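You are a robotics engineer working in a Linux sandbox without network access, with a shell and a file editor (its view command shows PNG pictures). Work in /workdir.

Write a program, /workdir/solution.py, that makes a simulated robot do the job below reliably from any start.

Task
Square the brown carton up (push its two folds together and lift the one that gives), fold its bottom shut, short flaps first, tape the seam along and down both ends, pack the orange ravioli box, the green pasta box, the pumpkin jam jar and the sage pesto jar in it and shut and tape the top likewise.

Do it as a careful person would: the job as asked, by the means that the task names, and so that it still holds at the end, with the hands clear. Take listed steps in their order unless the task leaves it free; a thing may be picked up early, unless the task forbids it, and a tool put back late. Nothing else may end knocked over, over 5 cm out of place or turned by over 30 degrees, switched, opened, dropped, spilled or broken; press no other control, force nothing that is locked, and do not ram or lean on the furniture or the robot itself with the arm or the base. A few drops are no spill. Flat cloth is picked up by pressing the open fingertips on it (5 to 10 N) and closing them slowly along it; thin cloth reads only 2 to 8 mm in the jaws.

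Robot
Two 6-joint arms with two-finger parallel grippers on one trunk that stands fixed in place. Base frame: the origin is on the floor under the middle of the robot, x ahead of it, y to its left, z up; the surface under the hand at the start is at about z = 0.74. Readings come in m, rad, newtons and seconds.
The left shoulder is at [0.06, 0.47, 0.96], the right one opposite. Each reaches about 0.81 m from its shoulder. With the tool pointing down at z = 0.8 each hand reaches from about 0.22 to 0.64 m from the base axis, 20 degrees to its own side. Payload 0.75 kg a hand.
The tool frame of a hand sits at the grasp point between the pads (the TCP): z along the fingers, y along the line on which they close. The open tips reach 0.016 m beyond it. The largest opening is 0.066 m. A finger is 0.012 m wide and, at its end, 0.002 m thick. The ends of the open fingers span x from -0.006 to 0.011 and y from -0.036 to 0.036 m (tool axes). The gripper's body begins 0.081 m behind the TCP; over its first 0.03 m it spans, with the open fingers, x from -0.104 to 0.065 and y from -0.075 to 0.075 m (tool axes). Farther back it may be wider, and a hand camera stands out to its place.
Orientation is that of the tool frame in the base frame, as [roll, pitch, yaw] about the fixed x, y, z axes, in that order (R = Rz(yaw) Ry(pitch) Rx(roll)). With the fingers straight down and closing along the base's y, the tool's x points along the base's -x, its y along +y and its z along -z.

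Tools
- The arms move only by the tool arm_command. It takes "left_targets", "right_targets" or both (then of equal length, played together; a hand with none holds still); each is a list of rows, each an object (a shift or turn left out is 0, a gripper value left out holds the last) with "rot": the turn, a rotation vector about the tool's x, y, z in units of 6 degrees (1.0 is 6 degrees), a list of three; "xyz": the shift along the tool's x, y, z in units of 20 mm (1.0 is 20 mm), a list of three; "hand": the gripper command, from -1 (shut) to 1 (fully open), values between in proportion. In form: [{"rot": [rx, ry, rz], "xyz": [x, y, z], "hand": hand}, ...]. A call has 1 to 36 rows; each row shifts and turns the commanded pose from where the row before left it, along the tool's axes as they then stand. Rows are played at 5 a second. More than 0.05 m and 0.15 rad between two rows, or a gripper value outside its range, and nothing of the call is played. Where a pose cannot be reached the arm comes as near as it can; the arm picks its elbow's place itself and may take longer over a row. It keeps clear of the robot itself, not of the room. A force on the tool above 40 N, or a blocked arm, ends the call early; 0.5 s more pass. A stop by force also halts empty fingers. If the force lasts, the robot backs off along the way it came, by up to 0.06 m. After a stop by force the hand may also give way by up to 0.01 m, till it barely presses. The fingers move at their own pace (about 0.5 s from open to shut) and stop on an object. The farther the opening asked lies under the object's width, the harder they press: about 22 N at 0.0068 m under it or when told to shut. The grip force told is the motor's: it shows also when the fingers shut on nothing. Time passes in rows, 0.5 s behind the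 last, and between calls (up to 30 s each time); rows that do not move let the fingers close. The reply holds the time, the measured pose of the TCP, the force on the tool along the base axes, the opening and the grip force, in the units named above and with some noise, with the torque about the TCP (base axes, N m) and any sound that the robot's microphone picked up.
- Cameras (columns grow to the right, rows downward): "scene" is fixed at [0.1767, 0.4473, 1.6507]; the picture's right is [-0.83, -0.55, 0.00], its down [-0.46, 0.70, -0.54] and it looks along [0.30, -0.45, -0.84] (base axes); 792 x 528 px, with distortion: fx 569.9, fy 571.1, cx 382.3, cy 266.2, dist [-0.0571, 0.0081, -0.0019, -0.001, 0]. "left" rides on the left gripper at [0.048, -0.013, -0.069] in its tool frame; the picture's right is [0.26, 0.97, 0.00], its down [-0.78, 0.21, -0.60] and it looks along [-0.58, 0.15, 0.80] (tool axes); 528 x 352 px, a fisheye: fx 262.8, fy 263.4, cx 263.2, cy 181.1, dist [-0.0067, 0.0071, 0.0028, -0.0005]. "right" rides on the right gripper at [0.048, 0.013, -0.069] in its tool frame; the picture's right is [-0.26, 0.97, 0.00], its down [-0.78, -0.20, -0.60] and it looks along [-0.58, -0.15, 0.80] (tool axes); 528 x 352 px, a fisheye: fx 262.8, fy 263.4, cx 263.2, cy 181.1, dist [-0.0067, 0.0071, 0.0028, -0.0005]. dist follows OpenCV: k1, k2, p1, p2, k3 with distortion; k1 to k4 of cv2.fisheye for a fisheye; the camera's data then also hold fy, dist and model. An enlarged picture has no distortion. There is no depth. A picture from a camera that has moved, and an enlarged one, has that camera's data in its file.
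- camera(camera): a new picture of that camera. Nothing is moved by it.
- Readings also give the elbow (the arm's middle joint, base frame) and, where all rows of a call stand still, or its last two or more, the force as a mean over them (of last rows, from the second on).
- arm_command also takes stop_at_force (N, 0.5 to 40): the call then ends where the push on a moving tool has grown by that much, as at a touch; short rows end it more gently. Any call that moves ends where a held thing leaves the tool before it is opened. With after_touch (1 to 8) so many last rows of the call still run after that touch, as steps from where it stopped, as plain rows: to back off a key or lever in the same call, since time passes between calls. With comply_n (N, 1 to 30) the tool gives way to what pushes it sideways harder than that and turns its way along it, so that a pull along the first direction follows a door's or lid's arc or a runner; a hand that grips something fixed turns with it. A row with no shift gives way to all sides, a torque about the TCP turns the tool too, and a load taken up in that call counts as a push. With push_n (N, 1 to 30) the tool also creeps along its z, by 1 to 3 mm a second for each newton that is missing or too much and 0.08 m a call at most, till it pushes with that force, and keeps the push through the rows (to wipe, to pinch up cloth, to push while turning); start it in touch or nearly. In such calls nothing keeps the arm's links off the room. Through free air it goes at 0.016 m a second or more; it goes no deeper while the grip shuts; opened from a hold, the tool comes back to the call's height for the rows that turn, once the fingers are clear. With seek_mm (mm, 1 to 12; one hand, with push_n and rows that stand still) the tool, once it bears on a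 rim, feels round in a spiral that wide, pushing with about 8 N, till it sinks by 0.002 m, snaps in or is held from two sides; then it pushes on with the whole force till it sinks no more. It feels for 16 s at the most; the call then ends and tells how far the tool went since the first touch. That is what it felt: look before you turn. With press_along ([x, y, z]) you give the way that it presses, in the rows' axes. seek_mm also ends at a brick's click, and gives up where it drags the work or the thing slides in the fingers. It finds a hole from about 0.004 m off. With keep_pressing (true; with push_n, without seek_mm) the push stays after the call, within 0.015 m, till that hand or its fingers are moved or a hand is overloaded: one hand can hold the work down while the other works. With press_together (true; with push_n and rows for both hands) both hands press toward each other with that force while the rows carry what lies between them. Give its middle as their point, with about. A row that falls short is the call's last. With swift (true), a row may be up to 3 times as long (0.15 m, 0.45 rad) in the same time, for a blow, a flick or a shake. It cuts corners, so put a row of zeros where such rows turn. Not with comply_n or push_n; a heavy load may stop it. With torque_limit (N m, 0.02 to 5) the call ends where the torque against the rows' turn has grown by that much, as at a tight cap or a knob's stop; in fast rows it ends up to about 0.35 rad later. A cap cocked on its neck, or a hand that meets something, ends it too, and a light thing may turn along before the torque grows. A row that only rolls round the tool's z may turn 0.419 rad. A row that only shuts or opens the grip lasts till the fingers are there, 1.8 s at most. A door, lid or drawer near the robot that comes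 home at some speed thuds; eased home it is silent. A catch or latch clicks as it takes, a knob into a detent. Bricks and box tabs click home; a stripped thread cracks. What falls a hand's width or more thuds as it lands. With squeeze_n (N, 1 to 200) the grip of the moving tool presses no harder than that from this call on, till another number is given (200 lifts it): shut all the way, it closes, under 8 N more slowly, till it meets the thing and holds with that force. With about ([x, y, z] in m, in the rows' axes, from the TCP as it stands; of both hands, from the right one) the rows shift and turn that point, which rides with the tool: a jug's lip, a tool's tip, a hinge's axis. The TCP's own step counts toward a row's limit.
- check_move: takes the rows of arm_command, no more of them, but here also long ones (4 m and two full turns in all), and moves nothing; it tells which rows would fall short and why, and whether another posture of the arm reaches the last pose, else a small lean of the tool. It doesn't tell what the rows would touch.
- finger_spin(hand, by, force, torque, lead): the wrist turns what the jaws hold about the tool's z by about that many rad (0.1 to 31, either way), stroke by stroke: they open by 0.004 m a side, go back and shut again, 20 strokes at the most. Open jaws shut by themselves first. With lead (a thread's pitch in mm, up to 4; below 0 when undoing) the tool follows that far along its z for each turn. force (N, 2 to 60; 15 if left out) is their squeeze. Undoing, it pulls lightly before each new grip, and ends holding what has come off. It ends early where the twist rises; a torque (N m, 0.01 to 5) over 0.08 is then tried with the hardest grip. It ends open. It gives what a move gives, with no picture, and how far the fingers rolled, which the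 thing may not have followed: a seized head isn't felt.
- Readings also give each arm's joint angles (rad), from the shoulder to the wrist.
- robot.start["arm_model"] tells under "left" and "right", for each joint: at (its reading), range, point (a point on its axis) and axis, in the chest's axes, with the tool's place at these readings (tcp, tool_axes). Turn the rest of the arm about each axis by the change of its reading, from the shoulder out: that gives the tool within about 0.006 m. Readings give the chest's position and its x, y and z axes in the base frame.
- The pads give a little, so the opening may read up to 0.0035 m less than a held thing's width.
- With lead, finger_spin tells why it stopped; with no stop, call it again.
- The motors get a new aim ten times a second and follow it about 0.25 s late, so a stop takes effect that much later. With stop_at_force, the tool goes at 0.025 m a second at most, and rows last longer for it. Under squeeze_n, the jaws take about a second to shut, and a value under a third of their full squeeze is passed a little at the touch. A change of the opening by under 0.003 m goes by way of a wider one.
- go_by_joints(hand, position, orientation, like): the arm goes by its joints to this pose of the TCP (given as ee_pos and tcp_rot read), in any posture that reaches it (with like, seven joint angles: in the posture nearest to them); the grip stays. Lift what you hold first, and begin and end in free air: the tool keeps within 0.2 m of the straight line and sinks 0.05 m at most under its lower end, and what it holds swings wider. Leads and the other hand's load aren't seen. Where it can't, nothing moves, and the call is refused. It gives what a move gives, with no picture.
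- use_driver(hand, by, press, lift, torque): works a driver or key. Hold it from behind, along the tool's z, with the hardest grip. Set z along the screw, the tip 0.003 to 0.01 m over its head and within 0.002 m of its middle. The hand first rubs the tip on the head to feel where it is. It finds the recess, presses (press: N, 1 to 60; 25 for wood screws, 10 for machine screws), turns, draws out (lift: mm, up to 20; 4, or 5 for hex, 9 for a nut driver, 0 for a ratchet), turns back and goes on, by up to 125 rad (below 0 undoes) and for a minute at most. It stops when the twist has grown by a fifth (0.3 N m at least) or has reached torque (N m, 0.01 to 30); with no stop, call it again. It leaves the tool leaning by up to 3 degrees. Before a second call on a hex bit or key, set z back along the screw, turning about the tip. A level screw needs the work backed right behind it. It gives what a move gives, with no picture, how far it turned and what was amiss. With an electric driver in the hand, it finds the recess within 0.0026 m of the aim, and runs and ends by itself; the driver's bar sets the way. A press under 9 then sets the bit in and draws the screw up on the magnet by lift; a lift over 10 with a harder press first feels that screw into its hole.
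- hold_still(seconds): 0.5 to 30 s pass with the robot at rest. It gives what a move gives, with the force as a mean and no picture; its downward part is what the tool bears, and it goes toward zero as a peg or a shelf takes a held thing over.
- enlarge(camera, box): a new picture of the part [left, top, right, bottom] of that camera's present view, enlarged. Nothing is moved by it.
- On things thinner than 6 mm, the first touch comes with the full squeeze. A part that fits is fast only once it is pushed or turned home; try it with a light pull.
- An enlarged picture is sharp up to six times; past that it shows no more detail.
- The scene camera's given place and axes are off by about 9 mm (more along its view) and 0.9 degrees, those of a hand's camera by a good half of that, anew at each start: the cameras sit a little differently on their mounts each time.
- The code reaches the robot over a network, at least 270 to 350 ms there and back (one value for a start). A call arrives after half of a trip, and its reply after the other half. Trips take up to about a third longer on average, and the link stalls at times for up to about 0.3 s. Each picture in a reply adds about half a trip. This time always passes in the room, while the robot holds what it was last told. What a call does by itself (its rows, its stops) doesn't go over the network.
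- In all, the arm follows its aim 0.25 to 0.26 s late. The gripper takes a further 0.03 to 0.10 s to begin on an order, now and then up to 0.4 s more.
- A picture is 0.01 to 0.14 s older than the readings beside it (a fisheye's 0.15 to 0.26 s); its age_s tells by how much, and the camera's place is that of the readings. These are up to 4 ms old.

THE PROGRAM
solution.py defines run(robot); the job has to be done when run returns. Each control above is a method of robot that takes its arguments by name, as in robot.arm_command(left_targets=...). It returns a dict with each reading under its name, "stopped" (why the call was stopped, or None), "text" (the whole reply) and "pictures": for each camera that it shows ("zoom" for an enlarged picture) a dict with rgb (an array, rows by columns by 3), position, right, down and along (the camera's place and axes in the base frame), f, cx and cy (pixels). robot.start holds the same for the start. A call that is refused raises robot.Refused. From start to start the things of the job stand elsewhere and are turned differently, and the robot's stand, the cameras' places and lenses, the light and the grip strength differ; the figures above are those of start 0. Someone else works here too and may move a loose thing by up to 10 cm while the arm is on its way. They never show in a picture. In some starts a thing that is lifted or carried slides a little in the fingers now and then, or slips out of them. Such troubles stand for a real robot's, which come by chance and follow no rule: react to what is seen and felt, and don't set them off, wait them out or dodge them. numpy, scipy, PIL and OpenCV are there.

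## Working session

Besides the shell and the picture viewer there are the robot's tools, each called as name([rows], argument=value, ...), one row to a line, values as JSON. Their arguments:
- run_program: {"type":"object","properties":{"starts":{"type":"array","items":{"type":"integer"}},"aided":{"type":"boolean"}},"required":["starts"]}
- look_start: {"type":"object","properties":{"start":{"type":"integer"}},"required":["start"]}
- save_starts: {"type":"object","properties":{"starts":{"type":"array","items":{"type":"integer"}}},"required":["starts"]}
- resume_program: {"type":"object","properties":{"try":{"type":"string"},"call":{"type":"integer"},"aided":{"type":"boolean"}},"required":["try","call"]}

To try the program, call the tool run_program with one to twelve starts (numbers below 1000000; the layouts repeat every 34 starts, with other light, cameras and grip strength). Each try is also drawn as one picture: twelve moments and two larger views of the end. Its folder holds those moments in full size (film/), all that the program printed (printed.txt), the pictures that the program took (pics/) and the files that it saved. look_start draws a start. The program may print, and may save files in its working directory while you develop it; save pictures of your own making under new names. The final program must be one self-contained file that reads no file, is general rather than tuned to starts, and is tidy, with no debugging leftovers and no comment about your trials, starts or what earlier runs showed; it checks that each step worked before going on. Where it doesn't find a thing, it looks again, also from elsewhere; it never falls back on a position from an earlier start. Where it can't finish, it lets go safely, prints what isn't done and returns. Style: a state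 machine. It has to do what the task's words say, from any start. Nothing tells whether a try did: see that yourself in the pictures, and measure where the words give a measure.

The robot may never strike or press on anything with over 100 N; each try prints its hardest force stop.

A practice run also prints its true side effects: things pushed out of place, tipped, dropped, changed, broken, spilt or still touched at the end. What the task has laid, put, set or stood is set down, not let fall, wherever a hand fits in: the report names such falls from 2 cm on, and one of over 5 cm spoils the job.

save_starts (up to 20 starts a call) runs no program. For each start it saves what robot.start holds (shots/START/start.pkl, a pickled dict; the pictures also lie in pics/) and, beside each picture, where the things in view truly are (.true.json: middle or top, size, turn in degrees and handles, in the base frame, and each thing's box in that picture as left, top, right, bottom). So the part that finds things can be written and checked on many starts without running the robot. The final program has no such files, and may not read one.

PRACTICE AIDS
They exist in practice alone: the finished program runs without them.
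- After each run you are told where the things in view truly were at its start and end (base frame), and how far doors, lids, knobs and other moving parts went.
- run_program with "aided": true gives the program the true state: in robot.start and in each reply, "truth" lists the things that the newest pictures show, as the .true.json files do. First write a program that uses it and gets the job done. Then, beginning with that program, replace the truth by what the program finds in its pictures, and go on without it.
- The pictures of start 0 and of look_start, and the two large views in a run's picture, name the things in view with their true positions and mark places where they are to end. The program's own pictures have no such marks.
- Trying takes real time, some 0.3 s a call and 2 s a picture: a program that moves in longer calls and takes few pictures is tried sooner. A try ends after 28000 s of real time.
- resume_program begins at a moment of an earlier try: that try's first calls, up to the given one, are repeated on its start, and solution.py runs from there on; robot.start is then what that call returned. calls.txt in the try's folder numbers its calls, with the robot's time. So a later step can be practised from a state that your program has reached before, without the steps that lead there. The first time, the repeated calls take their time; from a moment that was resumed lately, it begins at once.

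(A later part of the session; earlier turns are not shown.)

```bash
cd /workdir && cat src/a_base.py
```

```text
"""Erect a flat carton, tape its bottom, pack four goods into it and tape its top.

The file has four parts: geometry, the arms, the eyes, and the job's state machine.
Lengths are in metres and forces in newtons; joint angles are in radians, all others in degrees.
"""
import cv2
import numpy as np
from scipy.optimize import least_squares
from scipy.spatial.transform import Rotation

# ------------------------------------------------------------------------------------ geometry

X, Y, Z = np.eye(3)
NONE = np.zeros(3)
TABLE = 0.74
BOARD = 0.008                               # the gift board's thickness

LENGTH, WIDTH, HEIGHT, FLAP, CARD = 0.22, 0.15, 0.101, 0.075, 0.0035
LYING = TABLE + WIDTH / 2 + CARD            # height of the carton's middle: on a long wall,
ON_FLAPS = TABLE + FLAP + HEIGHT / 2        # on its open top flaps,
UPRIGHT = TABLE + CARD + HEIGHT / 2         # on its shut bottom


class Trouble(Exception):
    """A step did not work."""


def sin(degrees):
    return np.sin(np.radians(degrees))


def cos(degrees):
    return np.cos(np.radians(degrees))


def norm(vector):
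    return np.linalg.norm(vector, axis=-1)


def unit(vector):
    return np.asarray(vector, float) / norm(vector)


def level(vector):
    return np.array([vector[0], vector[1], 0.0])


def at_height(point, z):
    return np.array([point[0], point[1], z])


def heading(vector):
    return np.degrees(np.arctan2(vector[1], vector[0]))


def wrap(angle, period=360):
    return (angle + period / 2) % period - period / 2


def mix(a, b, s):
    return a + (b - a) * s


def ramp(s, begin, end):
    """0 up to begin, 1 from end on, linear between."""
    return float(np.clip((s - begin) / (end - begin), 0, 1))


def rotation(vector):
    return cv2.Rodrigues(np.asarray(vector, float))[0]


def turn(axis, degrees):
    return rotation(unit(axis) * np.radians(degrees))


def turn_between(a, b):
    """Rotation vector, in the axes a, that takes them to the axes b."""
    return Rotation.from_matrix(a.T @ b).as_rotvec()


def tool_axes(along, camera_side):
    along = unit(along)
    x = unit(camera_side - along * (along @ camera_side))
    return np.column_stack([x, np.cross(along, x), along])


def leaning(side, degrees):
    """Tool axes with the wrist leant from upright toward side, the camera under it."""
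    return tool_axes(-Z * cos(degrees) - side * sin(degrees), side * cos(degrees) - Z * sin(degrees))


class Place:
    """Middle and heading of a thing: u is its level axis at that heading, v the one to its left."""

    def __init__(self, middle, yaw):
        self.middle = np.array(middle, float)
        self.yaw = float(yaw)
        self.axes = turn(Z, yaw)
        self.u, self.v = self.axes[:, 0], self.axes[:, 1]

    def point(self, u=0.0, v=0.0, up=0.0):
        return self.middle + self.axes @ [u, v, up]

    def local(self, point):
        return (point - self.middle) @ self.axes

    def toward(self, other, s):
        return Place(mix(self.middle, other.middle, s), mix(self.yaw, other.yaw, s))

    def near(self, other, distance, degrees):
        return norm(level(self.middle - other.middle)) < distance and abs(self.yaw - other.yaw) < degrees


class Carton(Place):
    """The carton: v runs along its seam. A flap's angle is 0 when it stands up and 90 when it is shut.

    Its stance is the height of its middle: LYING, ON_FLAPS or UPRIGHT. Its corner is 2 when it is flat and 90 when it
    is square. The flaps are the upper ones, in the order near, far, left, right.
    """

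    def __init__(self, place, stance, corner=90.0, flaps=(0, 0, 0, 0)):
        super().__init__(at_height(place.middle, stance), place.yaw)
        self.stance, self.corner, self.flaps = stance, corner, np.array(flaps, float)

    def at(self, place):
        return Carton(place, self.stance, self.corner, self.flaps)

    def toward(self, other, s):
        return Carton(super().toward(other, s), self.stance, mix(self.corner, other.corner, s), self.flaps)


class Good(Place):
    """A thing to be packed, of a size along its own axes."""

    def __init__(self, name, middle, yaw):
        super().__init__(middle, yaw)
        self.name, self.round = name, "jar" in name
        self.size = np.array([0.05, 0.05, 0.048] if self.round else [0.11, 0.052, 0.04])


# ---------------------------------------------------------------------------------------- arms

TIP = np.array([0, 0, 0.016])               # the fingertips, in the tool's axes
OPEN = 0.066
WRIST = 0.1997                              # from the wrist to the TCP
FOREARM = 0.3
LONGEST = 0.58                              # from the shoulder to the wrist, short of a straight arm
LEAST_BEND = 0.16
UPPER_ARM = np.array([0.06, 0, 0.3])
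LOW = np.array([-3.054, -1.815, 0.035, -3.054, -1.8326, -3.054])
HIGH = np.array([3.054, 1.2217, 3.107, 3.054, 2.199, 3.054])
STIFFNESS = np.array([170, 265, 227, 75, 37, 15.0])                 # N m for each radian of lag
FRICTION = np.array([0.003, 0.015, 0.008, 0.003, 0.005, 0.005])     # lag of a moving joint
FLANGE = turn(Y, -90) @ np.diag([-1.0, 1, -1])
FAST, EASY, SLOW = 0.04, 0.018, 0.007       # paces: the way made in one row


class Aim:
    """Where a hand's working point is to be, how the tool is turned, the force to put out, and the opening."""

    def __init__(self, point, axes, force=NONE, opening=None):
        self.point, self.axes, self.force = np.array(point, float), axes, np.array(force, float)
        self.opening = opening

    def moved(self, shift, force=NONE):
        return Aim(self.point + shift, self.axes, force, self.opening)

    def opened(self, opening):
        return Aim(self.point, self.axes, self.force, opening)

    def toward(self, other, s):
        axes = self.axes @ rotation(turn_between(self.axes, other.axes) * s)
        return Aim(mix(self.point, other.point, s), axes, mix(self.force, other.force, s), other.opening)


class Arm:
    """One arm: its kinematics, its readings, and what it was last told."""

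    def __init__(self, name):
        self.name = name
        self.side = 1 if name == "left" else -1
        self.shoulder = np.array([0.06, 0.47 * self.side, 0.96])
        self.work = TIP                     # the point that aims refer to, in the tool's axes
        self.sag = np.zeros(6)              # lag of the joints that is not friction
        self.drag = np.zeros(6)             # the way each joint last moved, -1 to 1

    def read(self, reply):
        self.tcp = np.array(reply[self.name + "_ee_pos"])
        self.axes = Rotation.from_euler("xyz", reply[self.name + "_tcp_rot"]).as_matrix()
        self.joints = np.delete(reply[self.name + "_joint angles"], 2)
        self.force = np.array(reply[self.name + "_force"])
        self.opening = reply[self.name + "_grip_width"]

    @property
    def point(self):
        return self.tcp + self.axes @ self.work

    def restart(self):
        """Take the measured pose as the commanded one, as the robot does after a stop."""
        self.sent = (self.tcp, self.axes)
        self.planned = self.joints
        self.aim = Aim(self.point, self.axes)

    def work_at(self, point):
        self.aim = self.aim.moved(self.aim.axes @ (point - self.work), self.aim.force)
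        self.work = point

    def chain(self, q):
        """TCP, tool axes, elbow, wrist and the six joint axes at the joint angles q."""
        base = rotation(-self.side * q[0] * Z)
        elbow = self.shoulder + base @ rotation(q[1] * Y) @ UPPER_ARM
        fore = base @ rotation((q[1] + q[2] - np.pi / 2) * Y)
        wrist = elbow + FOREARM * fore[:, 0]
        rolled = fore @ rotation(-self.side * q[3] * X)
        axes = rolled @ rotation(q[4] * Y) @ rotation(-self.side * q[5] * X) @ FLANGE
        hinges = [-self.side * Z, base[:, 1], base[:, 1], -self.side * fore[:, 0], rolled[:, 1],
                  -self.side * axes[:, 2]]
        return wrist + WRIST * axes[:, 2], axes, elbow, wrist, hinges

    def aim_at(self, q):
        tcp, axes = self.chain(q)[:2]
        return Aim(tcp + axes @ self.work, axes)

    def to_wrist(self, aim):
        return aim.point - aim.axes @ (self.work + WRIST * Z) - self.shoulder

    def stretch(self, aim):
        """Distance of the wrist from the shoulder."""
        return norm(self.to_wrist(aim))

    def forearm(self, aim):
        """The first three joints' angles for an aim, and the forearm's axes."""
        wrist = self.to_wrist(aim)
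        upper = norm(UPPER_ARM)
        span = min(norm(wrist), upper + FOREARM - 0.006)
        azimuth = np.arctan2(wrist[1], wrist[0])
        rise = np.arctan2(wrist[2], norm(wrist[:2]))
        up = rise + np.arccos((upper ** 2 + span ** 2 - FOREARM ** 2) / (2 * upper * span))
        shoulder = np.pi / 2 - up - np.arctan2(UPPER_ARM[0], UPPER_ARM[2])
        pitch = np.arctan2(upper * np.sin(up) - span * np.sin(rise), span * np.cos(rise) - upper * np.cos(up))
        return ([-self.side * azimuth, shoulder, pitch - shoulder + np.pi / 2],
                rotation(azimuth * Z) @ rotation(pitch * Y))

    def eased(self, aim):
        """The aim with the hand leant just so far that neither the elbow nor the wrist is straight."""
        for _ in range(40):
            wrist, fore = self.to_wrist(aim), self.forearm(aim)[1]
            hand = aim.axes[:, 2] @ fore
            if norm(wrist) > LONGEST:
                hinge = np.cross(aim.point - self.shoulder, wrist)
            elif norm(hand[1:]) < LEAST_BEND:
                hinge = np.copysign(1, hand[1]) * fore[:, 2]
            else:
                break
            aim = Aim(aim.point, turn(hinge, 1) @ aim.axes, aim.force, aim.opening)
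        return aim

    def postures(self, aim):
        """The joint angles for an aim, with the wrist bent either way."""
        aim = self.eased(aim)
        joints, fore = self.forearm(aim)
        hand = fore.T @ aim.axes @ FLANGE.T
        twist, roll = np.arctan2(hand[1, 0], -hand[2, 0]), np.arctan2(hand[0, 1], hand[0, 2])
        bend = np.arccos(np.clip(hand[0, 0], -1, 1))
        return [np.array([*joints, -self.side * wrap(twist + flip, 2 * np.pi), sign * bend,
                          -self.side * wrap(roll + flip, 2 * np.pi)]) for flip, sign in ((0, 1), (np.pi, -1))]

    def solve(self, aim, near):
        both = [near + wrap(q - near, 2 * np.pi) for q in self.postures(aim)]
        return min(both, key=lambda q: np.abs(q - near).sum())

    def track(self, aims, q):
        """Joint angles along a row of aims, beginning near q."""
        path = []
        for aim in aims:
            q = self.solve(aim, q)
            path.append(q)

    def room(self, aims, q=None):
        """How far a row of aims keeps the arm from its joints' ends, from straight joints and from its own base."""
        path = self.track(aims, self.postures(aims[0])[0] if q is None else q)
        wrists = np.array([self.to_wrist(aim) for aim in aims])
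        return min((path - LOW).min(), (HIGH - path).min(), np.abs(path[:, 4]).min() - 0.2,
                   3 * (norm(wrists[:, :2]).min() - 0.12), 4 * (0.62 - norm(wrists).max()))

    def entry(self, aims):
        """The posture at the first aim from which the others can be followed, the usual one if it will do."""
        usual, flipped = self.postures(aims[0])
        return flipped if min(self.room(aims, flipped), 0.05) > self.room(aims, usual) + 0.1 else usual

    def jacobian(self, q):
        """How the working point shifts and the tool turns with each joint."""
        tcp, axes, elbow, wrist, hinges = self.chain(q)
        levers = tcp + axes @ self.work - np.array([self.shoulder, self.shoulder, elbow, wrist, wrist, wrist])
        return np.hstack([np.cross(hinges, levers), hinges]).T

    def row(self, q, aim):
        """The next row toward the joint angles q, led by the arm's lag and by the force of the aim."""
        self.drag = np.clip(self.drag + (q - self.planned) / 0.004, -1, 1)
        self.planned, self.aim = q, aim
        led = q + self.sag + FRICTION * self.drag + aim.force @ self.jacobian(q)[:3] / STIFFNESS
        tcp, axes = self.chain(np.clip(led, LOW + 0.01, HIGH - 0.01))[:2]
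        shift, spin = self.sent[1].T @ (tcp - self.sent[0]), turn_between(self.sent[1], axes)
        share = 1 / max(1, norm(shift) / 0.049, norm(spin) / 0.148)
        self.sent = (self.sent[0] + self.sent[1] @ shift * share, self.sent[1] @ rotation(spin * share))
        row = {"xyz": (shift * share / 0.02).tolist(), "rot": (np.degrees(spin * share) / 6).tolist()}
        if aim.opening is not None:
            row["hand"] = float(np.clip(2 * aim.opening / OPEN - 1, -1, 1))
        return row

    def adopt_wrist(self):
        """Near a straight wrist the robot may bend it the other way than planned."""
        if abs(self.joints[3] - self.planned[3]) > np.pi / 2:
            self.planned = self.solve(self.aim, self.joints)
            self.sag[3:] = 0

    def learn(self, gain):
        """Lead the joints further by what the arm fell short of its plan, but not along the force it puts out."""
        goal, weights = self.aim_at(self.planned), np.array([1, 1, 1, 0.2, 0.2, 0.2])
        push = self.aim.force / max(norm(self.aim.force), 1)
        short = goal.point - self.point
        miss = weights * np.concatenate([short - push * (push @ short), self.axes @ turn_between(self.axes, goal.axes)])
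        slope = weights[:, None] * self.jacobian(self.planned)
        step = np.linalg.solve(slope.T @ slope + 0.02 ** 2 * np.eye(6), slope.T @ miss)
        self.sag = np.clip(self.sag + gain * step, -0.1, 0.1)


class Rig:
    """Both arms, moved along paths. Where a pair is taken it is (left, right), None for a hand at rest."""

    def __init__(self, robot):
        self.robot = robot
        self.arms = self.left, self.right = Arm("left"), Arm("right")
        self.sounds = ""
        for arm in self.arms:
            arm.read(robot.start)
            arm.restart()

    def call(self, control, **arguments):
        reply = getattr(self.robot, control)(**arguments)
        if "left_ee_pos" in reply:
            for arm in self.arms:
                arm.read(reply)
        self.sounds += "".join(line for line in reply["text"].splitlines() if line.startswith("heard"))
        return reply

    def wait(self, seconds):
        parts = int(np.ceil(seconds / 30))
        for _ in range(parts):
            self.call("hold_still", seconds=max(0.5, seconds / parts))

    @staticmethod
    def smoothed(paths):
        """The paths with rows added where a joint would turn too fast."""
        joints = {arm: np.array([arm.planned] + [q for q, _ in path]) for arm, path in paths.items()}
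        largest = np.max([np.abs(np.diff(q, axis=0)).max(axis=1) for q in joints.values()], axis=0)
        parts = np.maximum(1, np.ceil(largest / 0.17)).astype(int)
        return {arm: [(mix(q[k], q[k + 1], (part + 1) / count), paths[arm][k][1])
                      for k, count in enumerate(parts) for part in range(count)] for arm, q in joints.items()}

    def play(self, paths, learn=0.0, **options):
        """Play rows of (joint angles, aim) for the arms in paths; False if the robot stopped early."""
        paths = self.smoothed(paths)
        for first in range(0, max(map(len, paths.values())), 36):
            targets = {arm.name + "_targets": [arm.row(*step) for step in path[first:first + 36]]
                       for arm, path in paths.items()}
            reply = self.call("arm_command", **targets, **options)
            if reply["stopped"] or "out of reach" in reply["text"]:
                for arm in paths:
                    arm.restart()
                return False
        for arm in paths:
            arm.adopt_wrist()
            arm.learn(learn)
        return True

    @staticmethod
    def timing(path, pace):
        """The values of s at which to take rows from path(s), a pair of aims for s from 0 to 1."""
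        marks = np.linspace(0, 1, 25)
        pairs = [path(s) for s in marks]
        costs = [max(max(norm(b.point - a.point) + norm(b.force - a.force) * 0.0012,
                         norm(turn_between(a.axes, b.axes)) * max(0.2, pace / 0.13))
                     for a, b in zip(*two) if a) for two in zip(pairs, pairs[1:])]
        spent = np.concatenate([[0], np.cumsum(costs) + 1e-9 * marks[1:]])
        return np.interp(np.linspace(0, spent[-1], max(2, int(np.ceil(spent[-1] / pace))) + 1)[1:], spent, marks)

    def follow(self, path, pace=EASY, **options):
        """Move along path(s), a pair of aims for s from 0 to 1."""
        pairs = [path(s) for s in self.timing(path, pace)]
        return self.play({arm: list(zip(arm.track(aims, arm.planned), aims))
                          for arm, aims in zip(self.arms, zip(*pairs)) if aims[0]}, **options)

    def insist(self, path, parts, pace=EASY, learn=0.7, **options):
        """Follow a path in parts, leading the arms further after each by what a load held them back."""
        return all(self.follow(lambda s: path((part + s) / parts), pace, learn=learn, **options)
                   for part in range(parts))

    def go(self, *pairs, pace=EASY, **options):
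        """Move in straight lines through pairs of aims."""
        stops = [[arm.aim if aim else None for arm, aim in zip(self.arms, pairs[0])], *pairs]

        def path(s):
            leg = min(int(s * len(pairs)), len(pairs) - 1)
            return [a and a.toward(b, s * len(pairs) - leg) for a, b in zip(stops[leg], stops[leg + 1])]
        return self.follow(path, pace, **options)

    def travel(self, *pairs, **options):
        """Move through free air. A stop may be a false reading, a second one is not."""
        if not (self.go(*pairs, **options) or self.go(pairs[-1], **{**options, "pace": SLOW})):
            raise Trouble("something is in a hand's way")

    def reach(self, *pairs, within=0.003, **options):
        """Move through free air, and make up for what is missing at the end."""
        self.travel(*pairs, learn=1.0, **options)
        for _ in range(2):
            if any(aim and norm(arm.point - aim.point) > within for arm, aim in zip(self.arms, pairs[-1])):
                self.travel(pairs[-1], learn=0.7)

    def bear(self, pair, force, depth=0.024):
        """Lower the hands from a pair of aims till each reads an upward force; False if one finds nothing."""
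        pair = [aim and aim.moved(NONE, aim.force + Z * (5.5 - force)) for aim in pair]
        for _ in np.arange(0, depth, 0.003):
            self.go(pair, pace=SLOW)
            pair = [aim.moved(-0.003 * Z, aim.force) if aim and arm.force[2] < force else None
                    for arm, aim in zip(self.arms, pair)]
            if not any(pair):
                return True
        return False

    def swing(self, postures, openings=(None, None)):
        """Move through free air by the joints, to a pair of postures."""
        for arm, q in zip(self.arms, postures):
            if q is not None and q[4] * arm.planned[4] < 0:
                self.flip_wrist(arm, q)
        moves = [(arm, arm.planned, q, opening) for arm, q, opening in zip(self.arms, postures, openings)
                 if q is not None]
        marks = self.timing(lambda s: [arm.aim_at(mix(begin, end, s)) for arm, begin, end, _ in moves], FAST)
        return self.play({arm: [(q, arm.aim_at(q).opened(opening)) for q in mix(begin, end, marks[:, None])]
                          for arm, begin, end, opening in moves}, learn=1.0)

    def flip_wrist(self, arm, q):
        tcp, axes = arm.chain(q)[:2]
        self.call("go_by_joints", hand=arm.name, position=tcp.tolist(), like=np.insert(q, 2, 0).tolist(),
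                  orientation=Rotation.from_matrix(axes).as_euler("xyz").tolist())
        arm.restart()
        arm.sent = (tcp, axes)

    def only(self, arm, aim):
        return [aim if other is arm else None for other in self.arms]

    def enter(self, *pairs):
        """Swing to the first of some pairs of aims, in postures from which the others can be followed."""
        postures = [arm.entry(aims) if aims[0] else None for arm, aims in zip(self.arms, zip(*pairs))]
        if not any(self.swing(postures, [aim and aim.opening for aim in pairs[0]]) for _ in range(2)):
            raise Trouble("something is in an arm's way")

    def grip(self, arm, opening, rows=4, **options):
        return self.play({arm: [(arm.planned, arm.aim.opened(opening))] * rows}, **options)

    def rise(self, z, arms=None):
        """Lift the hands straight up till their working points are no lower than z."""
        pair = [arm.aim.moved(Z * (z - arm.aim.point[2])) if arm in (arms or self.arms) and arm.aim.point[2] < z - 0.005
                else None for arm in self.arms]
        if any(pair):
            self.travel(pair, pace=FAST, learn=1.0)
```

```bash
cd /workdir && cat src/b_look.py src/c_moves.py
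```

```text
# ---------------------------------------------------------------------------------------- eyes

def viewing(arm, target, distance):
    """The hand's camera on a target, which then shows in the part of the picture that the fingers leave free."""
    side = unit(level(arm.shoulder - target))

    def aim(lean):
        axes = leaning(side, lean)
        camera = target - distance * axes @ [-0.33, 0.08 * arm.side, 0.94]
        return Aim(camera + axes @ (arm.work - [0.048, -0.013 * arm.side, -0.069]), axes, opening=OPEN)
    return aim(max(range(-10, 41, 2), key=lambda lean: min(arm.room([aim(lean)]), 0.3) - 0.001 * abs(lean - 15)))


# ------------------------------------------------------------------------------- hands on the carton

CLEAR = 1.03                                # fingertips this high pass over everything on the table
SQUEEZE = 13
GRIP_DEPTH = 0.019                          # from the top of a good down to the fingertips
HALF = LENGTH / 2 + CARD                    # from the carton's middle to the outside of an end wall
GUN_GRIP = np.array([-0.05, -0.0167, 0])    # on the handle, in the gun's axes
HELD_GUN = turn(Z, 180) @ turn(Y, 47) @ np.diag([-1.0, 1, -1])      # the hanging gun's axes, in the tool's axes
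HELD_ROLLER = np.array([0.137, 0.038, 0.14])
ROLLED_OVER = np.array([0, 0, 1.3, 0, 1.4, 2.8])


def lifted(pair, height):
    return [aim and aim.moved(Z * height) for aim in pair]


def raised(pair, z=CLEAR):
    return [aim and aim.moved(Z * max(0, z - aim.point[2])) for aim in pair]


def samples(path, count=12):
    return [path(s) for s in np.linspace(0, 1, count + 1)]


def resting(arm):
    return Aim([0.27, 0.42 * arm.side, 1.05], leaning(-X, 0), opening=OPEN)


def corner_at(diagonal):
    """The angle to which the carton's corners have opened when its two folds are a diagonal apart."""
    return np.degrees(np.arccos((diagonal ** 2 - LENGTH ** 2 - WIDTH ** 2) / (2 * LENGTH * WIDTH)))


def on_flat(flat, up, force=0.0):
    """A fingertip of each hand on the flat carton."""
    return [Aim(at_height(flat.point(0, along), TABLE + 0.011 + up), leaning(np.sign(along) * flat.v, lean), -Z * force, 0.0)
            for along, lean in ((0.155, 25), (-0.09, 5))]


def on_folds(fold, v, angle, tilt, force):
    """Both hands on the folds of a carton opened to an angle, its left fold lifted by a tilt."""
    slope = angle - tilt
    crease = fold - v * LENGTH
    left = crease + v * LENGTH * cos(tilt) + Z * (LENGTH * sin(tilt) + 0.011 * ramp(angle, 40, 90))
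    right = at_height(crease - v * (WIDTH * cos(slope) + 0.011),
                      TABLE + CARD + WIDTH * sin(slope) - mix(0.006, 0.03, ramp(angle, 10, 80)))
    push = unit(left - right) * force
    return (Aim(left, leaning(v, np.clip(slope - 33, 22, 52)), -0.6 * push, 0.04),
            Aim(right, leaning(-v, max(15, tilt - 30)), push, 0.04))


def on_ends(box, gap=0.0, force=0.0):
    """The open fingertips of both hands against the end walls."""
    normal = turn(Z, box.corner - 90) @ box.v
    return [Aim(box.point(0, side * LENGTH / 2, 0.02) + side * normal * (CARD + 0.004 + gap), leaning(side * normal, 31),
                -side * box.v * force, OPEN) for side in (1, -1)]


def on_pivots(place, roll, gap=0.0, force=0.0):
    """The shut fingertips edge on against the end walls, rolled about the level line through a place."""
    pair = []
    for side, first, last in ((1, 22, 31), (-1, 26, 36)):
        slope = mix(first, last, roll / 180) * cos(roll) - side * 8 * sin(roll)
        axes = turn(place.v, -roll) @ leaning(side * place.v, 90 - slope) @ turn(Z, -90)
        pair.append(Aim(place.point(0, side * (HALF + 0.001 + gap)), axes, -side * place.v * force, 0.0))
    return pair


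def by_flap(place, tilt, slant, opening=None):
    """The right jaws across the edge of a long flap, which is level at a tilt of 0 and upright at 90."""
    axes = place.axes @ turn(Y, tilt) @ tool_axes([cos(slant), sin(slant), 0], -Y)
    return None, Aim(place.middle, axes, opening=opening)


def on_flap(hinge, inward, angle, radius, off):
    """A point off the outer face of a flap that is folded inward from upright by an angle."""
    return hinge + radius * (Z * cos(angle) + inward * sin(angle)) + off * (Z * sin(angle) - inward * cos(angle))


def on_short_flaps(box, angle, off):
    """The shut fingers on both short flaps, turned so that they pass between the long ones."""
    pair = []
    for side in (1, -1):
        axes = leaning(side * box.v, mix(32, 17, ramp(angle, 80, 145))) @ turn(Z, -90 * side)
        hinge = box.point(0, side * LENGTH / 2, HEIGHT / 2 - CARD)
        pair.append(Aim(on_flap(hinge, -side * box.v, angle, 0.044, off), axes, opening=0.0))
    return pair


def on_far_flap(box, angle, off):
    """The nearer fingertip of the open left hand on the far flap."""
    hinge = box.point(WIDTH / 2 + 0.034, 0.06 + 0.015 * ramp(angle, 60, 90), HEIGHT / 2)
    point = on_flap(hinge, -box.u, angle, mix(0.06, 0.05, ramp(angle, 30, 90)), off)
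    return Aim(point, leaning(box.v, 36 + 6 * ramp(angle, 60, 90)), opening=OPEN), None


def on_near_flap(box, angle, off):
    """Both right fingertips on the near flap."""
    point = on_flap(box.point(-WIDTH / 2, -0.008, HEIGHT / 2), box.u, angle, mix(0.06, 0.05, ramp(angle, 30, 90)), off)
    return None, Aim(point, leaning(-box.u, mix(12, 24, ramp(angle, 0, 60))), opening=OPEN)


def outside(hand, box, angle):
    """A hand well outside its long flap, which stands at an angle."""
    return [aim and aim.moved(side * 0.04 * ramp(-angle, 5, 55) * box.u)
            for aim, side in zip(hand(box, angle - 15, 0.018), (1, -1))]


def between_short_flaps(box, up, opening):
    """The right fingers in the gap between the short flaps' ends, clear of both long flaps."""
    return Aim(box.point(-0.024, 0, HEIGHT / 2 + up), leaning(-box.u, 10), opening=opening)


def in_long_flaps(box, angle, off):
    """The shut fingers inside the long flaps, bent outward by an angle: the left at the near one."""
    near, far = (on_flap(box.point(side * WIDTH / 2, along, HEIGHT / 2), side * box.u, angle, 0.054, off)
                 for side, along in ((-1, 0.035), (1, 0.005)))
    return Aim(near, leaning(box.v, 46), opening=0.0), Aim(far, leaning(-box.v, 25), opening=0.0)


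def astride_seam(box, angle, off):
    """The left fingertips across the left end of the seam, the farther one on the far flap."""
    opening = mix(OPEN, 0.052, ramp(angle, 50, 90))
    point = on_flap(box.point(WIDTH / 2 - opening / 2, 0.08, HEIGHT / 2), -box.u, angle, 0.048, off)
    return Aim(point, leaning(box.v, 42), opening=opening), None


def beside_seam(box, off):
    """The shut left fingers on the far flap, leant out of the tape gun's way."""
    point = box.point(0.052, 0.02, HEIGHT / 2 + CARD + off)
    return Aim(point, leaning(turn(Z, 50) @ box.u, 50), opening=0.0), None


def with_gun(box, along, up, rake):
    """The tape gun's roller over the seam, up from the carton's top; the handle is raked forward by an angle."""
    nose = -Z * cos(rake) - box.v * sin(rake)
    gun = turn(box.v, -2) @ np.column_stack([nose, np.cross(-box.u, nose), -box.u])
    return Aim(box.point(0, along, HEIGHT / 2 + CARD + up), gun @ HELD_GUN.T)


def on_gun(arm, gun):
    """The jaws from above across the tape gun's handle, rolled over so that the camera is on the side of its nose."""
    aim = Aim(gun.point(*GUN_GRIP) - Z * (TIP[2] + 0.001), leaning(gun.u, 0), opening=0.05)
    beyond = max(0, arm.solve(aim, ROLLED_OVER)[5] - 3.0)
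    return Aim(aim.point, turn(Z, np.degrees(beyond)) @ aim.axes, opening=0.05)


def hand_corners(aim):
    """The outermost points of the fingers, the gripper's rail, its motor and its camera."""
    corners = [[x, y, -0.091] for x in (-0.022, 0.022) for y in (-0.075, 0.075)]
    corners += [[x, y, -0.1] for x in (-0.112, 0.065) for y in (-0.021, 0.021)]
    corners += [[0, side * y, z] for side in (-1, 1) for y, z in ((0.036, 0), (0.05, -0.05))]
    return aim.point + np.array(corners) @ aim.axes.T


def on_good(good, side, lean, sideways=0.0):
    """The open jaws across a good, the wrist leant toward a side that is square to the closing line."""
    axes = leaning(side, lean) @ turn(X, sideways)
    point = at_height(good.middle, good.middle[2] + good.size[2] / 2 - GRIP_DEPTH - 0.004 * sin(lean) - 0.02 * sin(abs(sideways)))
    return Aim(point + level(axes[:, 2]) * 0.008, axes, opening=OPEN)


def in_carton(box, good, across, along, lean, tilt):
    """The right hand with a good just over the carton's floor, the wrist tilted away from the nearer end wall."""
    axes = turn(box.u, np.copysign(tilt, along)) @ leaning(-box.u, lean)
    height = good.size @ [abs(sin(lean)) / 2, sin(tilt) / 2, cos(tilt)] - GRIP_DEPTH * cos(tilt)
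    return Aim(at_height(box.point(across, along), TABLE + 2 * CARD + height + 0.001), axes)
```

```bash
cd /workdir && sed -n 1,330p src/d_job.py
```

```text
# ----------------------------------------------------------------------------------------- the job

ROLLER = 0.012
PINCH = HEIGHT / 2 + FLAP - 0.022           # from the carton's middle to where a flap is pinched
PIVOT = 0.026                               # from the middle of an end wall toward the top, where it balances
WALL = HALF + ROLLER                        # from the carton's middle to the roller on an end wall
BERTHS = {"orange ravioli box": (0.003, 0.066, -4, 22), "green pasta box": (0.003, -0.066, -4, 22),
          "pumpkin jam jar": (0.034, 0, 6, 0), "sage pesto jar": (-0.028, 0, -14, 0)}     # across, along, lean, tilt


class Job:
    """The state machine. Each state is a method that returns the name of the next one."""

    def __init__(self, robot):
        self.rig = Rig(robot)
        self.left, self.right = self.rig.arms
        self.eyes = Eyes(self.rig)
        self.state = "survey"
        self.box = None
        self.tries = {}
        self.packed = []

    def step(self):
        self.state = getattr(self, self.state)()

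    def park(self):
        self.rig.rise(CLEAR)
        self.rig.enter([resting(arm) for arm in self.rig.arms])

    def find_carton(self):
        self.box = self.eyes.carton(self.box)
        return self.box

    def retry(self, what, limit):
        self.tries[what] = self.tries.get(what, 0) + 1
        if self.tries[what] > limit:
            raise Trouble(f"no success with: {what}")

    # Squaring the carton up

    def survey(self):
        self.box = Carton(Place([0.4, -0.2, 0], 0), LYING, 2)
        self.find_carton()
        self.board, self.gun = self.eyes.board_and_gun()
        self.edge = self.eyes.table_edge(self.box)
        self.spot = choose_spot(self.board, self.edge)
        return "draw_near"

    def draw_near(self):
        """Slide the flat carton to where both hands reach its folds with ease."""
        rig, flat = self.rig, self.box
        goal = choose_flat_place(rig, flat, self.board, self.edge)
        self.note("goal", goal.middle - flat.middle, goal.yaw - flat.yaw)
        if not flat.near(goal, 0.005, 1):
            above = on_flat(flat, 0.02)
            rig.enter(raised(above, 0.92), above, on_flat(goal, 0))
            rig.reach(above, pace=0.025)
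            rig.bear(on_flat(flat, 0), 9)
            ups = [arm.point[2] - aim.point[2] for arm, aim in zip(rig.arms, on_flat(flat, 0))]
            rig.insist(lambda s: [aim.moved(Z * up, -6 * Z) for aim, up in zip(on_flat(flat.toward(goal, s), 0), ups)],
                       2, 0.01, learn=0)
            rig.go(on_flat(goal, 0.03), learn=1.0)
            self.box = goal
            self.find_carton()
        return "square_up"

    def square_up(self):
        """The left hand is the stop; the right one pushes its fold toward it, and both bend the corners far over."""
        rig, box = self.rig, self.box
        self.retry("squaring up", 4)
        fold = at_height(box.point(0, (LENGTH + WIDTH * cos(box.corner)) / 2), TABLE)
        left, right = on_folds(fold, box.v, box.corner, 0, 0)
        beside = Aim(fold + 0.013 * box.v + 0.014 * Z, left.axes, opening=0.04), right.moved(-0.014 * box.v)
        beside = raised(beside, TABLE + 0.014)
        rig.enter(raised(beside, 0.92), beside)
        rig.reach(lifted(beside, 0.025), pace=0.025)
        self.eyes.glance()
        rig.reach(beside)
        if box.corner < 12:
            fold, angle = self.crack(beside)
        else:
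            rig.bear((beside[0].moved(-0.012 * Z), None), 8.5)
            fold, angle = self.left.point, box.corner
        if angle is None or not self.crease(fold, angle):
            rig.go([arm.aim.moved(0.03 * arm.side * box.v + 0.01 * Z) for arm in rig.arms], pace=SLOW)
        self.find_carton()
        return "stand_up" if self.box.corner > 60 else "square_up" if self.box.corner > 12 else "draw_near"

    def crack(self, beside):
        """Push the flat carton's folds together and lift the right one; the left fold, and the angle it gave by."""
        rig, v = self.rig, self.box.v
        if not rig.bear(lifted(beside, -0.012), 8.5):
            return None, None
        left, right = (Aim(arm.point, aim.axes) for arm, aim in zip(rig.arms, beside))
        floor = right.point[2]
        rig.go((left.moved(NONE, -5 * Z), right.moved(0.006 * Z)), pace=SLOW)
        rig.reach((None, right.moved(0.0038 * Z)), within=0.002)
        right = right.moved(v * ((left.point - right.point) @ v - 0.378) + 0.0038 * Z)
        for _ in range(3):
            rig.go((None, right.moved(-0.008 * v)), pace=SLOW, learn=0.7)
            rig.go((None, right.moved(NONE, 5 * v)), pace=SLOW, learn=0.7)
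            self.note("planted", self.right.point[2] - floor, (self.left.point - self.right.point) @ v)
            if abs(self.right.point[2] - floor - 0.004) < 0.002:
                break
        rig.go((left.moved(NONE, -9 * v - 6 * Z), right.moved(NONE, 14 * v)), pace=SLOW)
        push = np.clip(14 + 0.9 * (21 + self.right.force @ v), 10, 26)
        rig.go((None, right.moved(NONE, push * v)), pace=SLOW)
        self.note("span", push, self.left.point - left.point, self.right.point - right.point, self.left.force, self.right.force)
        span = (self.left.point - self.right.point) @ v
        right = right.moved(v * ((self.right.point - right.point) @ v))

        def lifting(height, more, leans=(0, 0)):
            point = right.point + Z * height + v * (span - np.sqrt(span ** 2 - height ** 2))
            return (Aim(left.point, turn(self.box.u, leans[0]) @ left.axes, -(9 + 0.6 * more) * v - 6 * Z),
                    Aim(point, turn(self.box.u, leans[1]) @ right.axes, (push + more) * unit(left.point - point)))
        for more in (0, 5, 9):
            rocking = [lifting(0.025, more, leans) for leans in ((0, 0), (5, -7), (5, 7), (-3, -7), (-3, 7)) if more]
            if not rig.go(*rocking, *[lifting(height, more) for height in (0.03, 0.06, 0.095)], pace=0.004):
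                break
            given = span - norm(self.left.point - self.right.point)
            self.note("given", given, self.right.point[2] - floor, self.left.force, self.right.force)
            if given > 0.009 and self.left.point[2] < left.point[2] + 0.006:
                if given < 0.022:
                    rig.go((None, lifting(0.1, more + 8)[1]), pace=0.004)
                    given = span - norm(self.left.point - self.right.point)
                    self.note("given", given)
                return at_height(self.left.point, left.point[2] + 0.001), corner_at(LENGTH + WIDTH - given)
        rig.go(*[(left, lifting(*step)[1]) for step in ((0.05, -8), (0.005, -10), (0.005, -push - 10))], pace=SLOW)
        return None, None

    def crease(self, fold, angle):
        """Bend the corners far past square and keep them there, so that they spring back to about square."""
        rig, v = self.rig, self.box.v

        def opening(s):
            now = mix(angle, 138, s)
            return on_folds(fold, v, now, 53 * ramp(now, 50, 138), 3)
        if not (rig.go(opening(0), pace=SLOW) and rig.follow(lambda s: opening(0.55 * s), 0.012)
                and rig.insist(lambda s: opening(0.55 + 0.45 * s), 2, 0.012, learn=0.5)):
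            return False
        self.note("deep", norm(self.left.point - self.right.point))
        rig.wait(100)
        rig.insist(lambda s: on_folds(fold, v, mix(138, 101, s), mix(53, 12, s), 2 * (1 - s)), 2, 0.01, learn=0.7)
        rig.go((self.left.aim.moved(0.018 * v - 0.004 * Z), None), pace=0.004)
        rig.go((self.left.aim.moved(0.02 * v + 0.03 * Z), self.right.aim.moved(-0.03 * v)), pace=SLOW)
        rig.go((self.left.aim.moved(0.02 * v + 0.04 * Z), self.right.aim.moved(-0.02 * v + 0.04 * Z)), learn=1.0)
        self.box = Carton(Place(fold - v * (HALF + 0.02), self.box.yaw), LYING, 78)
        return True

    def stand_up(self):
        """Lift the carton by its upper bottom flap, and stand it on its top flaps."""
        rig = self.rig
        box, goal = self.box, Place(at_height(self.spot.middle - 0.015 * Y + 0.01 * X, ON_FLAPS), 15)
        top = WIDTH * sin(box.corner) + CARD
        grasp = Place(at_height(box.point(-PINCH, -WIDTH / 2 * cos(box.corner)), TABLE + top), box.yaw)
        end = Place(goal.point(WIDTH / 2, 0, PINCH), goal.yaw)

        def swung(s, slant):
            tilt = mix(15, 95, s)
            height = max(top + 0.018, 0.231 * sin(min(tilt - 6, 58)) + top * cos(min(tilt - 6, 58)) + 0.006 * s)
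            place = Place(at_height(mix(grasp.middle, end.middle, s), TABLE + height), mix(box.yaw, end.yaw, ramp(s, 0.5, 1)))
            return by_flap(place, tilt, slant)
        slant = max(range(0, 31, 6), key=lambda slant: self.right.room([swung(s, slant)[1] for s in np.linspace(0, 1, 9)]))
        before = by_flap(Place(grasp.point(-0.045, 0, 0.012), box.yaw), 15, slant, OPEN)
        rig.enter(lifted(before, 0.1), before, *samples(lambda s: swung(s, slant)))
        rig.reach(before, pace=0.025)
        rig.reach(by_flap(Place(grasp.point(up=0.004), box.yaw), 15, slant, OPEN))
        self.note("astride", slant)
        rig.go(by_flap(Place(grasp.point(0.003, 0, 0.018), box.yaw), 15, slant, 0.0), pace=0.003)
        rig.grip(self.right, 0.0, 3)
        rig.follow(lambda s: swung(0.5 * s, slant), learn=0.7)
        rig.follow(lambda s: swung(0.5 + 0.5 * s, slant), learn=0.7)
        self.note("swung", self.right.opening)
        rig.go(lifted(by_flap(end, 93, slant), 0.012), pace=0.01, learn=0.7)
        rig.go(lifted(by_flap(end, 90, slant), -0.003), pace=SLOW)
        self.note("down")
        rig.grip(self.right, 0.04)
        self.box = Carton(goal, ON_FLAPS, box.corner)
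        self.squaring = 93
        return "line_up"

    def line_up(self):
        """Bring the carton to the work spot, and make its corners square while both hands have it."""
        box = self.find_carton()
        tries = self.tries.get("lining up", 0)
        if box.near(self.spot, 0.012 + 0.006 * tries, 3 + tries) and abs(box.corner - 90) < 3 + tries:
            self.tries["lining up"] = 0
            return "fold_short_flap"
        self.retry("lining up", 5)
        if tries:
            self.squaring = np.clip(self.squaring + 90 - box.corner, 82, 106)
        self.slide(Carton(self.spot, box.stance, self.squaring if box.stance == ON_FLAPS else box.corner, box.flaps))
        return "line_up"

    # Shutting one end

    def fold_short_flap(self):
        """One hand folds a short flap far over, the right one first; the other keeps the light carton from sliding."""
        rig, box = self.rig, self.box
        standing = [k for k in (1, 0) if box.flaps[2 + k] < 66]
        if not standing:
            return "fold_far_flap"
        self.retry("short flaps", 8)

        def hands(angle, off, gap, force=0.0):
            pair = on_ends(box, gap, force)
            pair[standing[0]] = on_short_flaps(box, angle, off)[standing[0]]
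            return pair

        def folding(s):
            angle = 138 * ramp(s, 0.1, 1)
            return hands(angle, mix(0.028, 0.004, ramp(s, 0, 0.2)), 0, 3 * min(ramp(s, 0.1, 0.2), ramp(angle, 90, 40)))
        wide = hands(0, 0.028, 0.028)
        rig.enter(raised(wide), wide, *samples(folding, 36))
        rig.reach(wide, pace=0.025)
        rig.go(folding(0), pace=SLOW, learn=0.7)
        if not rig.insist(folding, 5, 0.009):
            raise Trouble("a short flap jams")
        self.note("bent")
        rig.wait(8)
        rig.follow(lambda s: hands(mix(138, 92, s), 0.004 + 0.02 * s * s, 0.02 * ramp(s, 0.5, 1)), 0.012, learn=1.0)
        box.flaps[2 + standing[0]] = 80
        self.find_carton()
        return "fold_short_flap"

    def fold(self, pair, angle):
        """Shut a long flap that stands at an angle, with the hands at pair(angle, distance from the flap)."""
        def path(s):
            now = mix(angle - 15, 90, s)
            return pair(now, mix(0.018, 0.004, ramp(now, angle, max(35, angle + 10))))
        if not (self.rig.go(path(0), pace=0.009) and self.rig.insist(path, 6, 0.009)):
            raise Trouble("a long flap jams")

    def fold_far_flap(self):
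        """The short flaps spring up and would jam the far one, so the right hand holds them down meanwhile."""
        rig, box = self.rig, self.box
        self.retry("long flaps", 6)
        far, tuck = box.flaps[1], box.flaps[:2].max() < 28
        start = outside(on_far_flap, box, far)[0], between_short_flaps(box, 0.035, 0.03) if tuck else None
        rig.enter(raised(start), start, (on_far_flap(box, 90, 0)[0], start[1]))
        rig.reach(start, pace=0.025)
        if tuck:
            rig.go((None, between_short_flaps(box, -0.006, 0.03)), pace=SLOW, learn=1.0)
            for up, opening, learn in ((-0.023, 0.053, 0.8), (-0.024, 0.056, 0.8), (-0.024, OPEN, 0.5)):
                rig.go((None, between_short_flaps(box, up, opening)), pace=0.004, learn=learn)
            self.note("held", self.right.opening, self.right.force, self.right.point - self.right.aim.point)
        self.fold(lambda angle, off: on_far_flap(box, angle, off), far)
        rig.bear(on_far_flap(box, 90, 0.004), 15)
        self.note("far", self.left.point - on_far_flap(box, 90, 0.004)[0].point)
        if tuck:
            rig.grip(self.right, 0.03)
        box.flaps[1:] = 90
        self.box = self.eyes.carton(box, [self.right])
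        if self.box.flaps[1] < 78:
            raise Trouble("the far flap is not shut")
        return "fold_near_flap"

    def fold_near_flap(self):
        """The left hand still bears on the far flap, which keeps the short ones down and the carton in place."""
        rig, box = self.rig, self.box
        start = outside(on_near_flap, box, box.flaps[0])
        rig.enter(raised(start), start, on_near_flap(box, 90, 0))
        rig.reach(start, pace=0.025)
        self.fold(lambda angle, off: on_near_flap(box, angle, off), box.flaps[0])
        rig.bear(on_near_flap(box, 90, 0.004), 13)
        self.note("near", self.right.point - on_near_flap(box, 90, 0.004)[1].point)
        return "hold_flaps"

    def hold_flaps(self):
        """The left hand takes over both long flaps, so that the right one is free for the tape gun."""
        rig, box = self.rig, self.box
        rig.follow(lambda s: on_far_flap(box, mix(90, 35, s), 0.004 + 0.02 * s * s), 0.012, learn=1.0)
        above = astride_seam(box, 25, 0.015)
        rig.reach(lifted(on_far_flap(box, 35, 0.024), 0.04), lifted(above, 0.02), above)
        self.note("above")
        rig.insist(lambda s: astride_seam(box, mix(25, 90, s), mix(0.015, 0.007, ramp(s, 0, 0.3))), 3, SLOW)
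        rig.bear(astride_seam(box, 90, 0.007), 20)
        rig.go((None, self.right.aim.moved(0.04 * Z)), pace=0.01, learn=1.0)
        box.flaps[:] = 90
        self.box = self.eyes.carton(box, [self.right])
        if self.box.flaps[:2].min() < 78:
            raise Trouble("the long flaps are not shut")
        return "fetch_gun"

    def fetch_gun(self):
        rig, right = self.rig, self.right
        gun = self.eyes.gun(self.gun)
        grip = on_gun(right, gun)
        rig.swing((None, right.solve(grip.moved(0.16 * Z), ROLLED_OVER)), (None, grip.opening))
        rig.reach((None, grip.moved(0.07 * Z)), pace=0.025)
        self.eyes.snap("right")
        rig.reach((None, grip))
        rig.grip(right, 0.0, 6, squeeze_n=12)
        rig.go((None, grip.moved(0.11 * Z + 0.025 * gun.u).opened(None)), pace=0.012)
        rig.go((None, grip.moved(0.26 * Z + 0.025 * gun.u).opened(0.0)), learn=1.0)
        rig.grip(right, 0.0, 3, squeeze_n=200)
        self.eyes.snap("right")
        self.note("gun up", right.opening)
        return "tape_start"

    def at_seam(self, along, up, rake):
        """The right hand's aim for a station of the roller. The gun sags in the jaws as it is raked forward."""
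        return with_gun(self.box, along, up, rake).moved(self.lead + Z * 0.013 * ramp(rake, 18, 55))

    def sight(self, along, up, rake):
        """Show the roller to the left hand's camera, and lead the right hand by what the roller is off."""
        self.rig.reach((None, self.at_seam(along, up, rake)))
        miss = self.right.point - self.eyes.roller(self.box, self.right.point - self.lead)
        self.lead = miss - self.box.v * (self.box.v @ miss)
        self.note("lead", self.lead @ self.box.axes)

    def dabs(self, stations, normal, stand_off, limit=-0.024):
        """Press the roller on one face at each station till tape is heard to come off the roll; how often it did."""
        rig, first, count = self.rig, stand_off - 0.004, 0
        for station in stations:
            aim = self.at_seam(*station)
            heard = rig.sounds.count("rip")
            rig.reach((None, aim.moved(normal * stand_off)), within=0.005)
            off = first
            for off in np.arange(first, limit, -0.003):
                if rig.sounds.count("rip") > heard:
                    break
                rig.go((None, aim.moved(normal * off)), pace=SLOW)
            stuck = rig.sounds.count("rip") > heard
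            self.note(str([round(x * 1000) if abs(x) < 1 else round(x) for x in station]) + f" {int(stuck)}{'SNAP' * rig.sounds.count('snap')}", off)
            if stuck:
                count, first, limit, stand_off = count + 1, off + 0.006, off - 0.009, off + 0.022
            rig.go((None, aim.moved(normal * stand_off)), pace=0.01)
```

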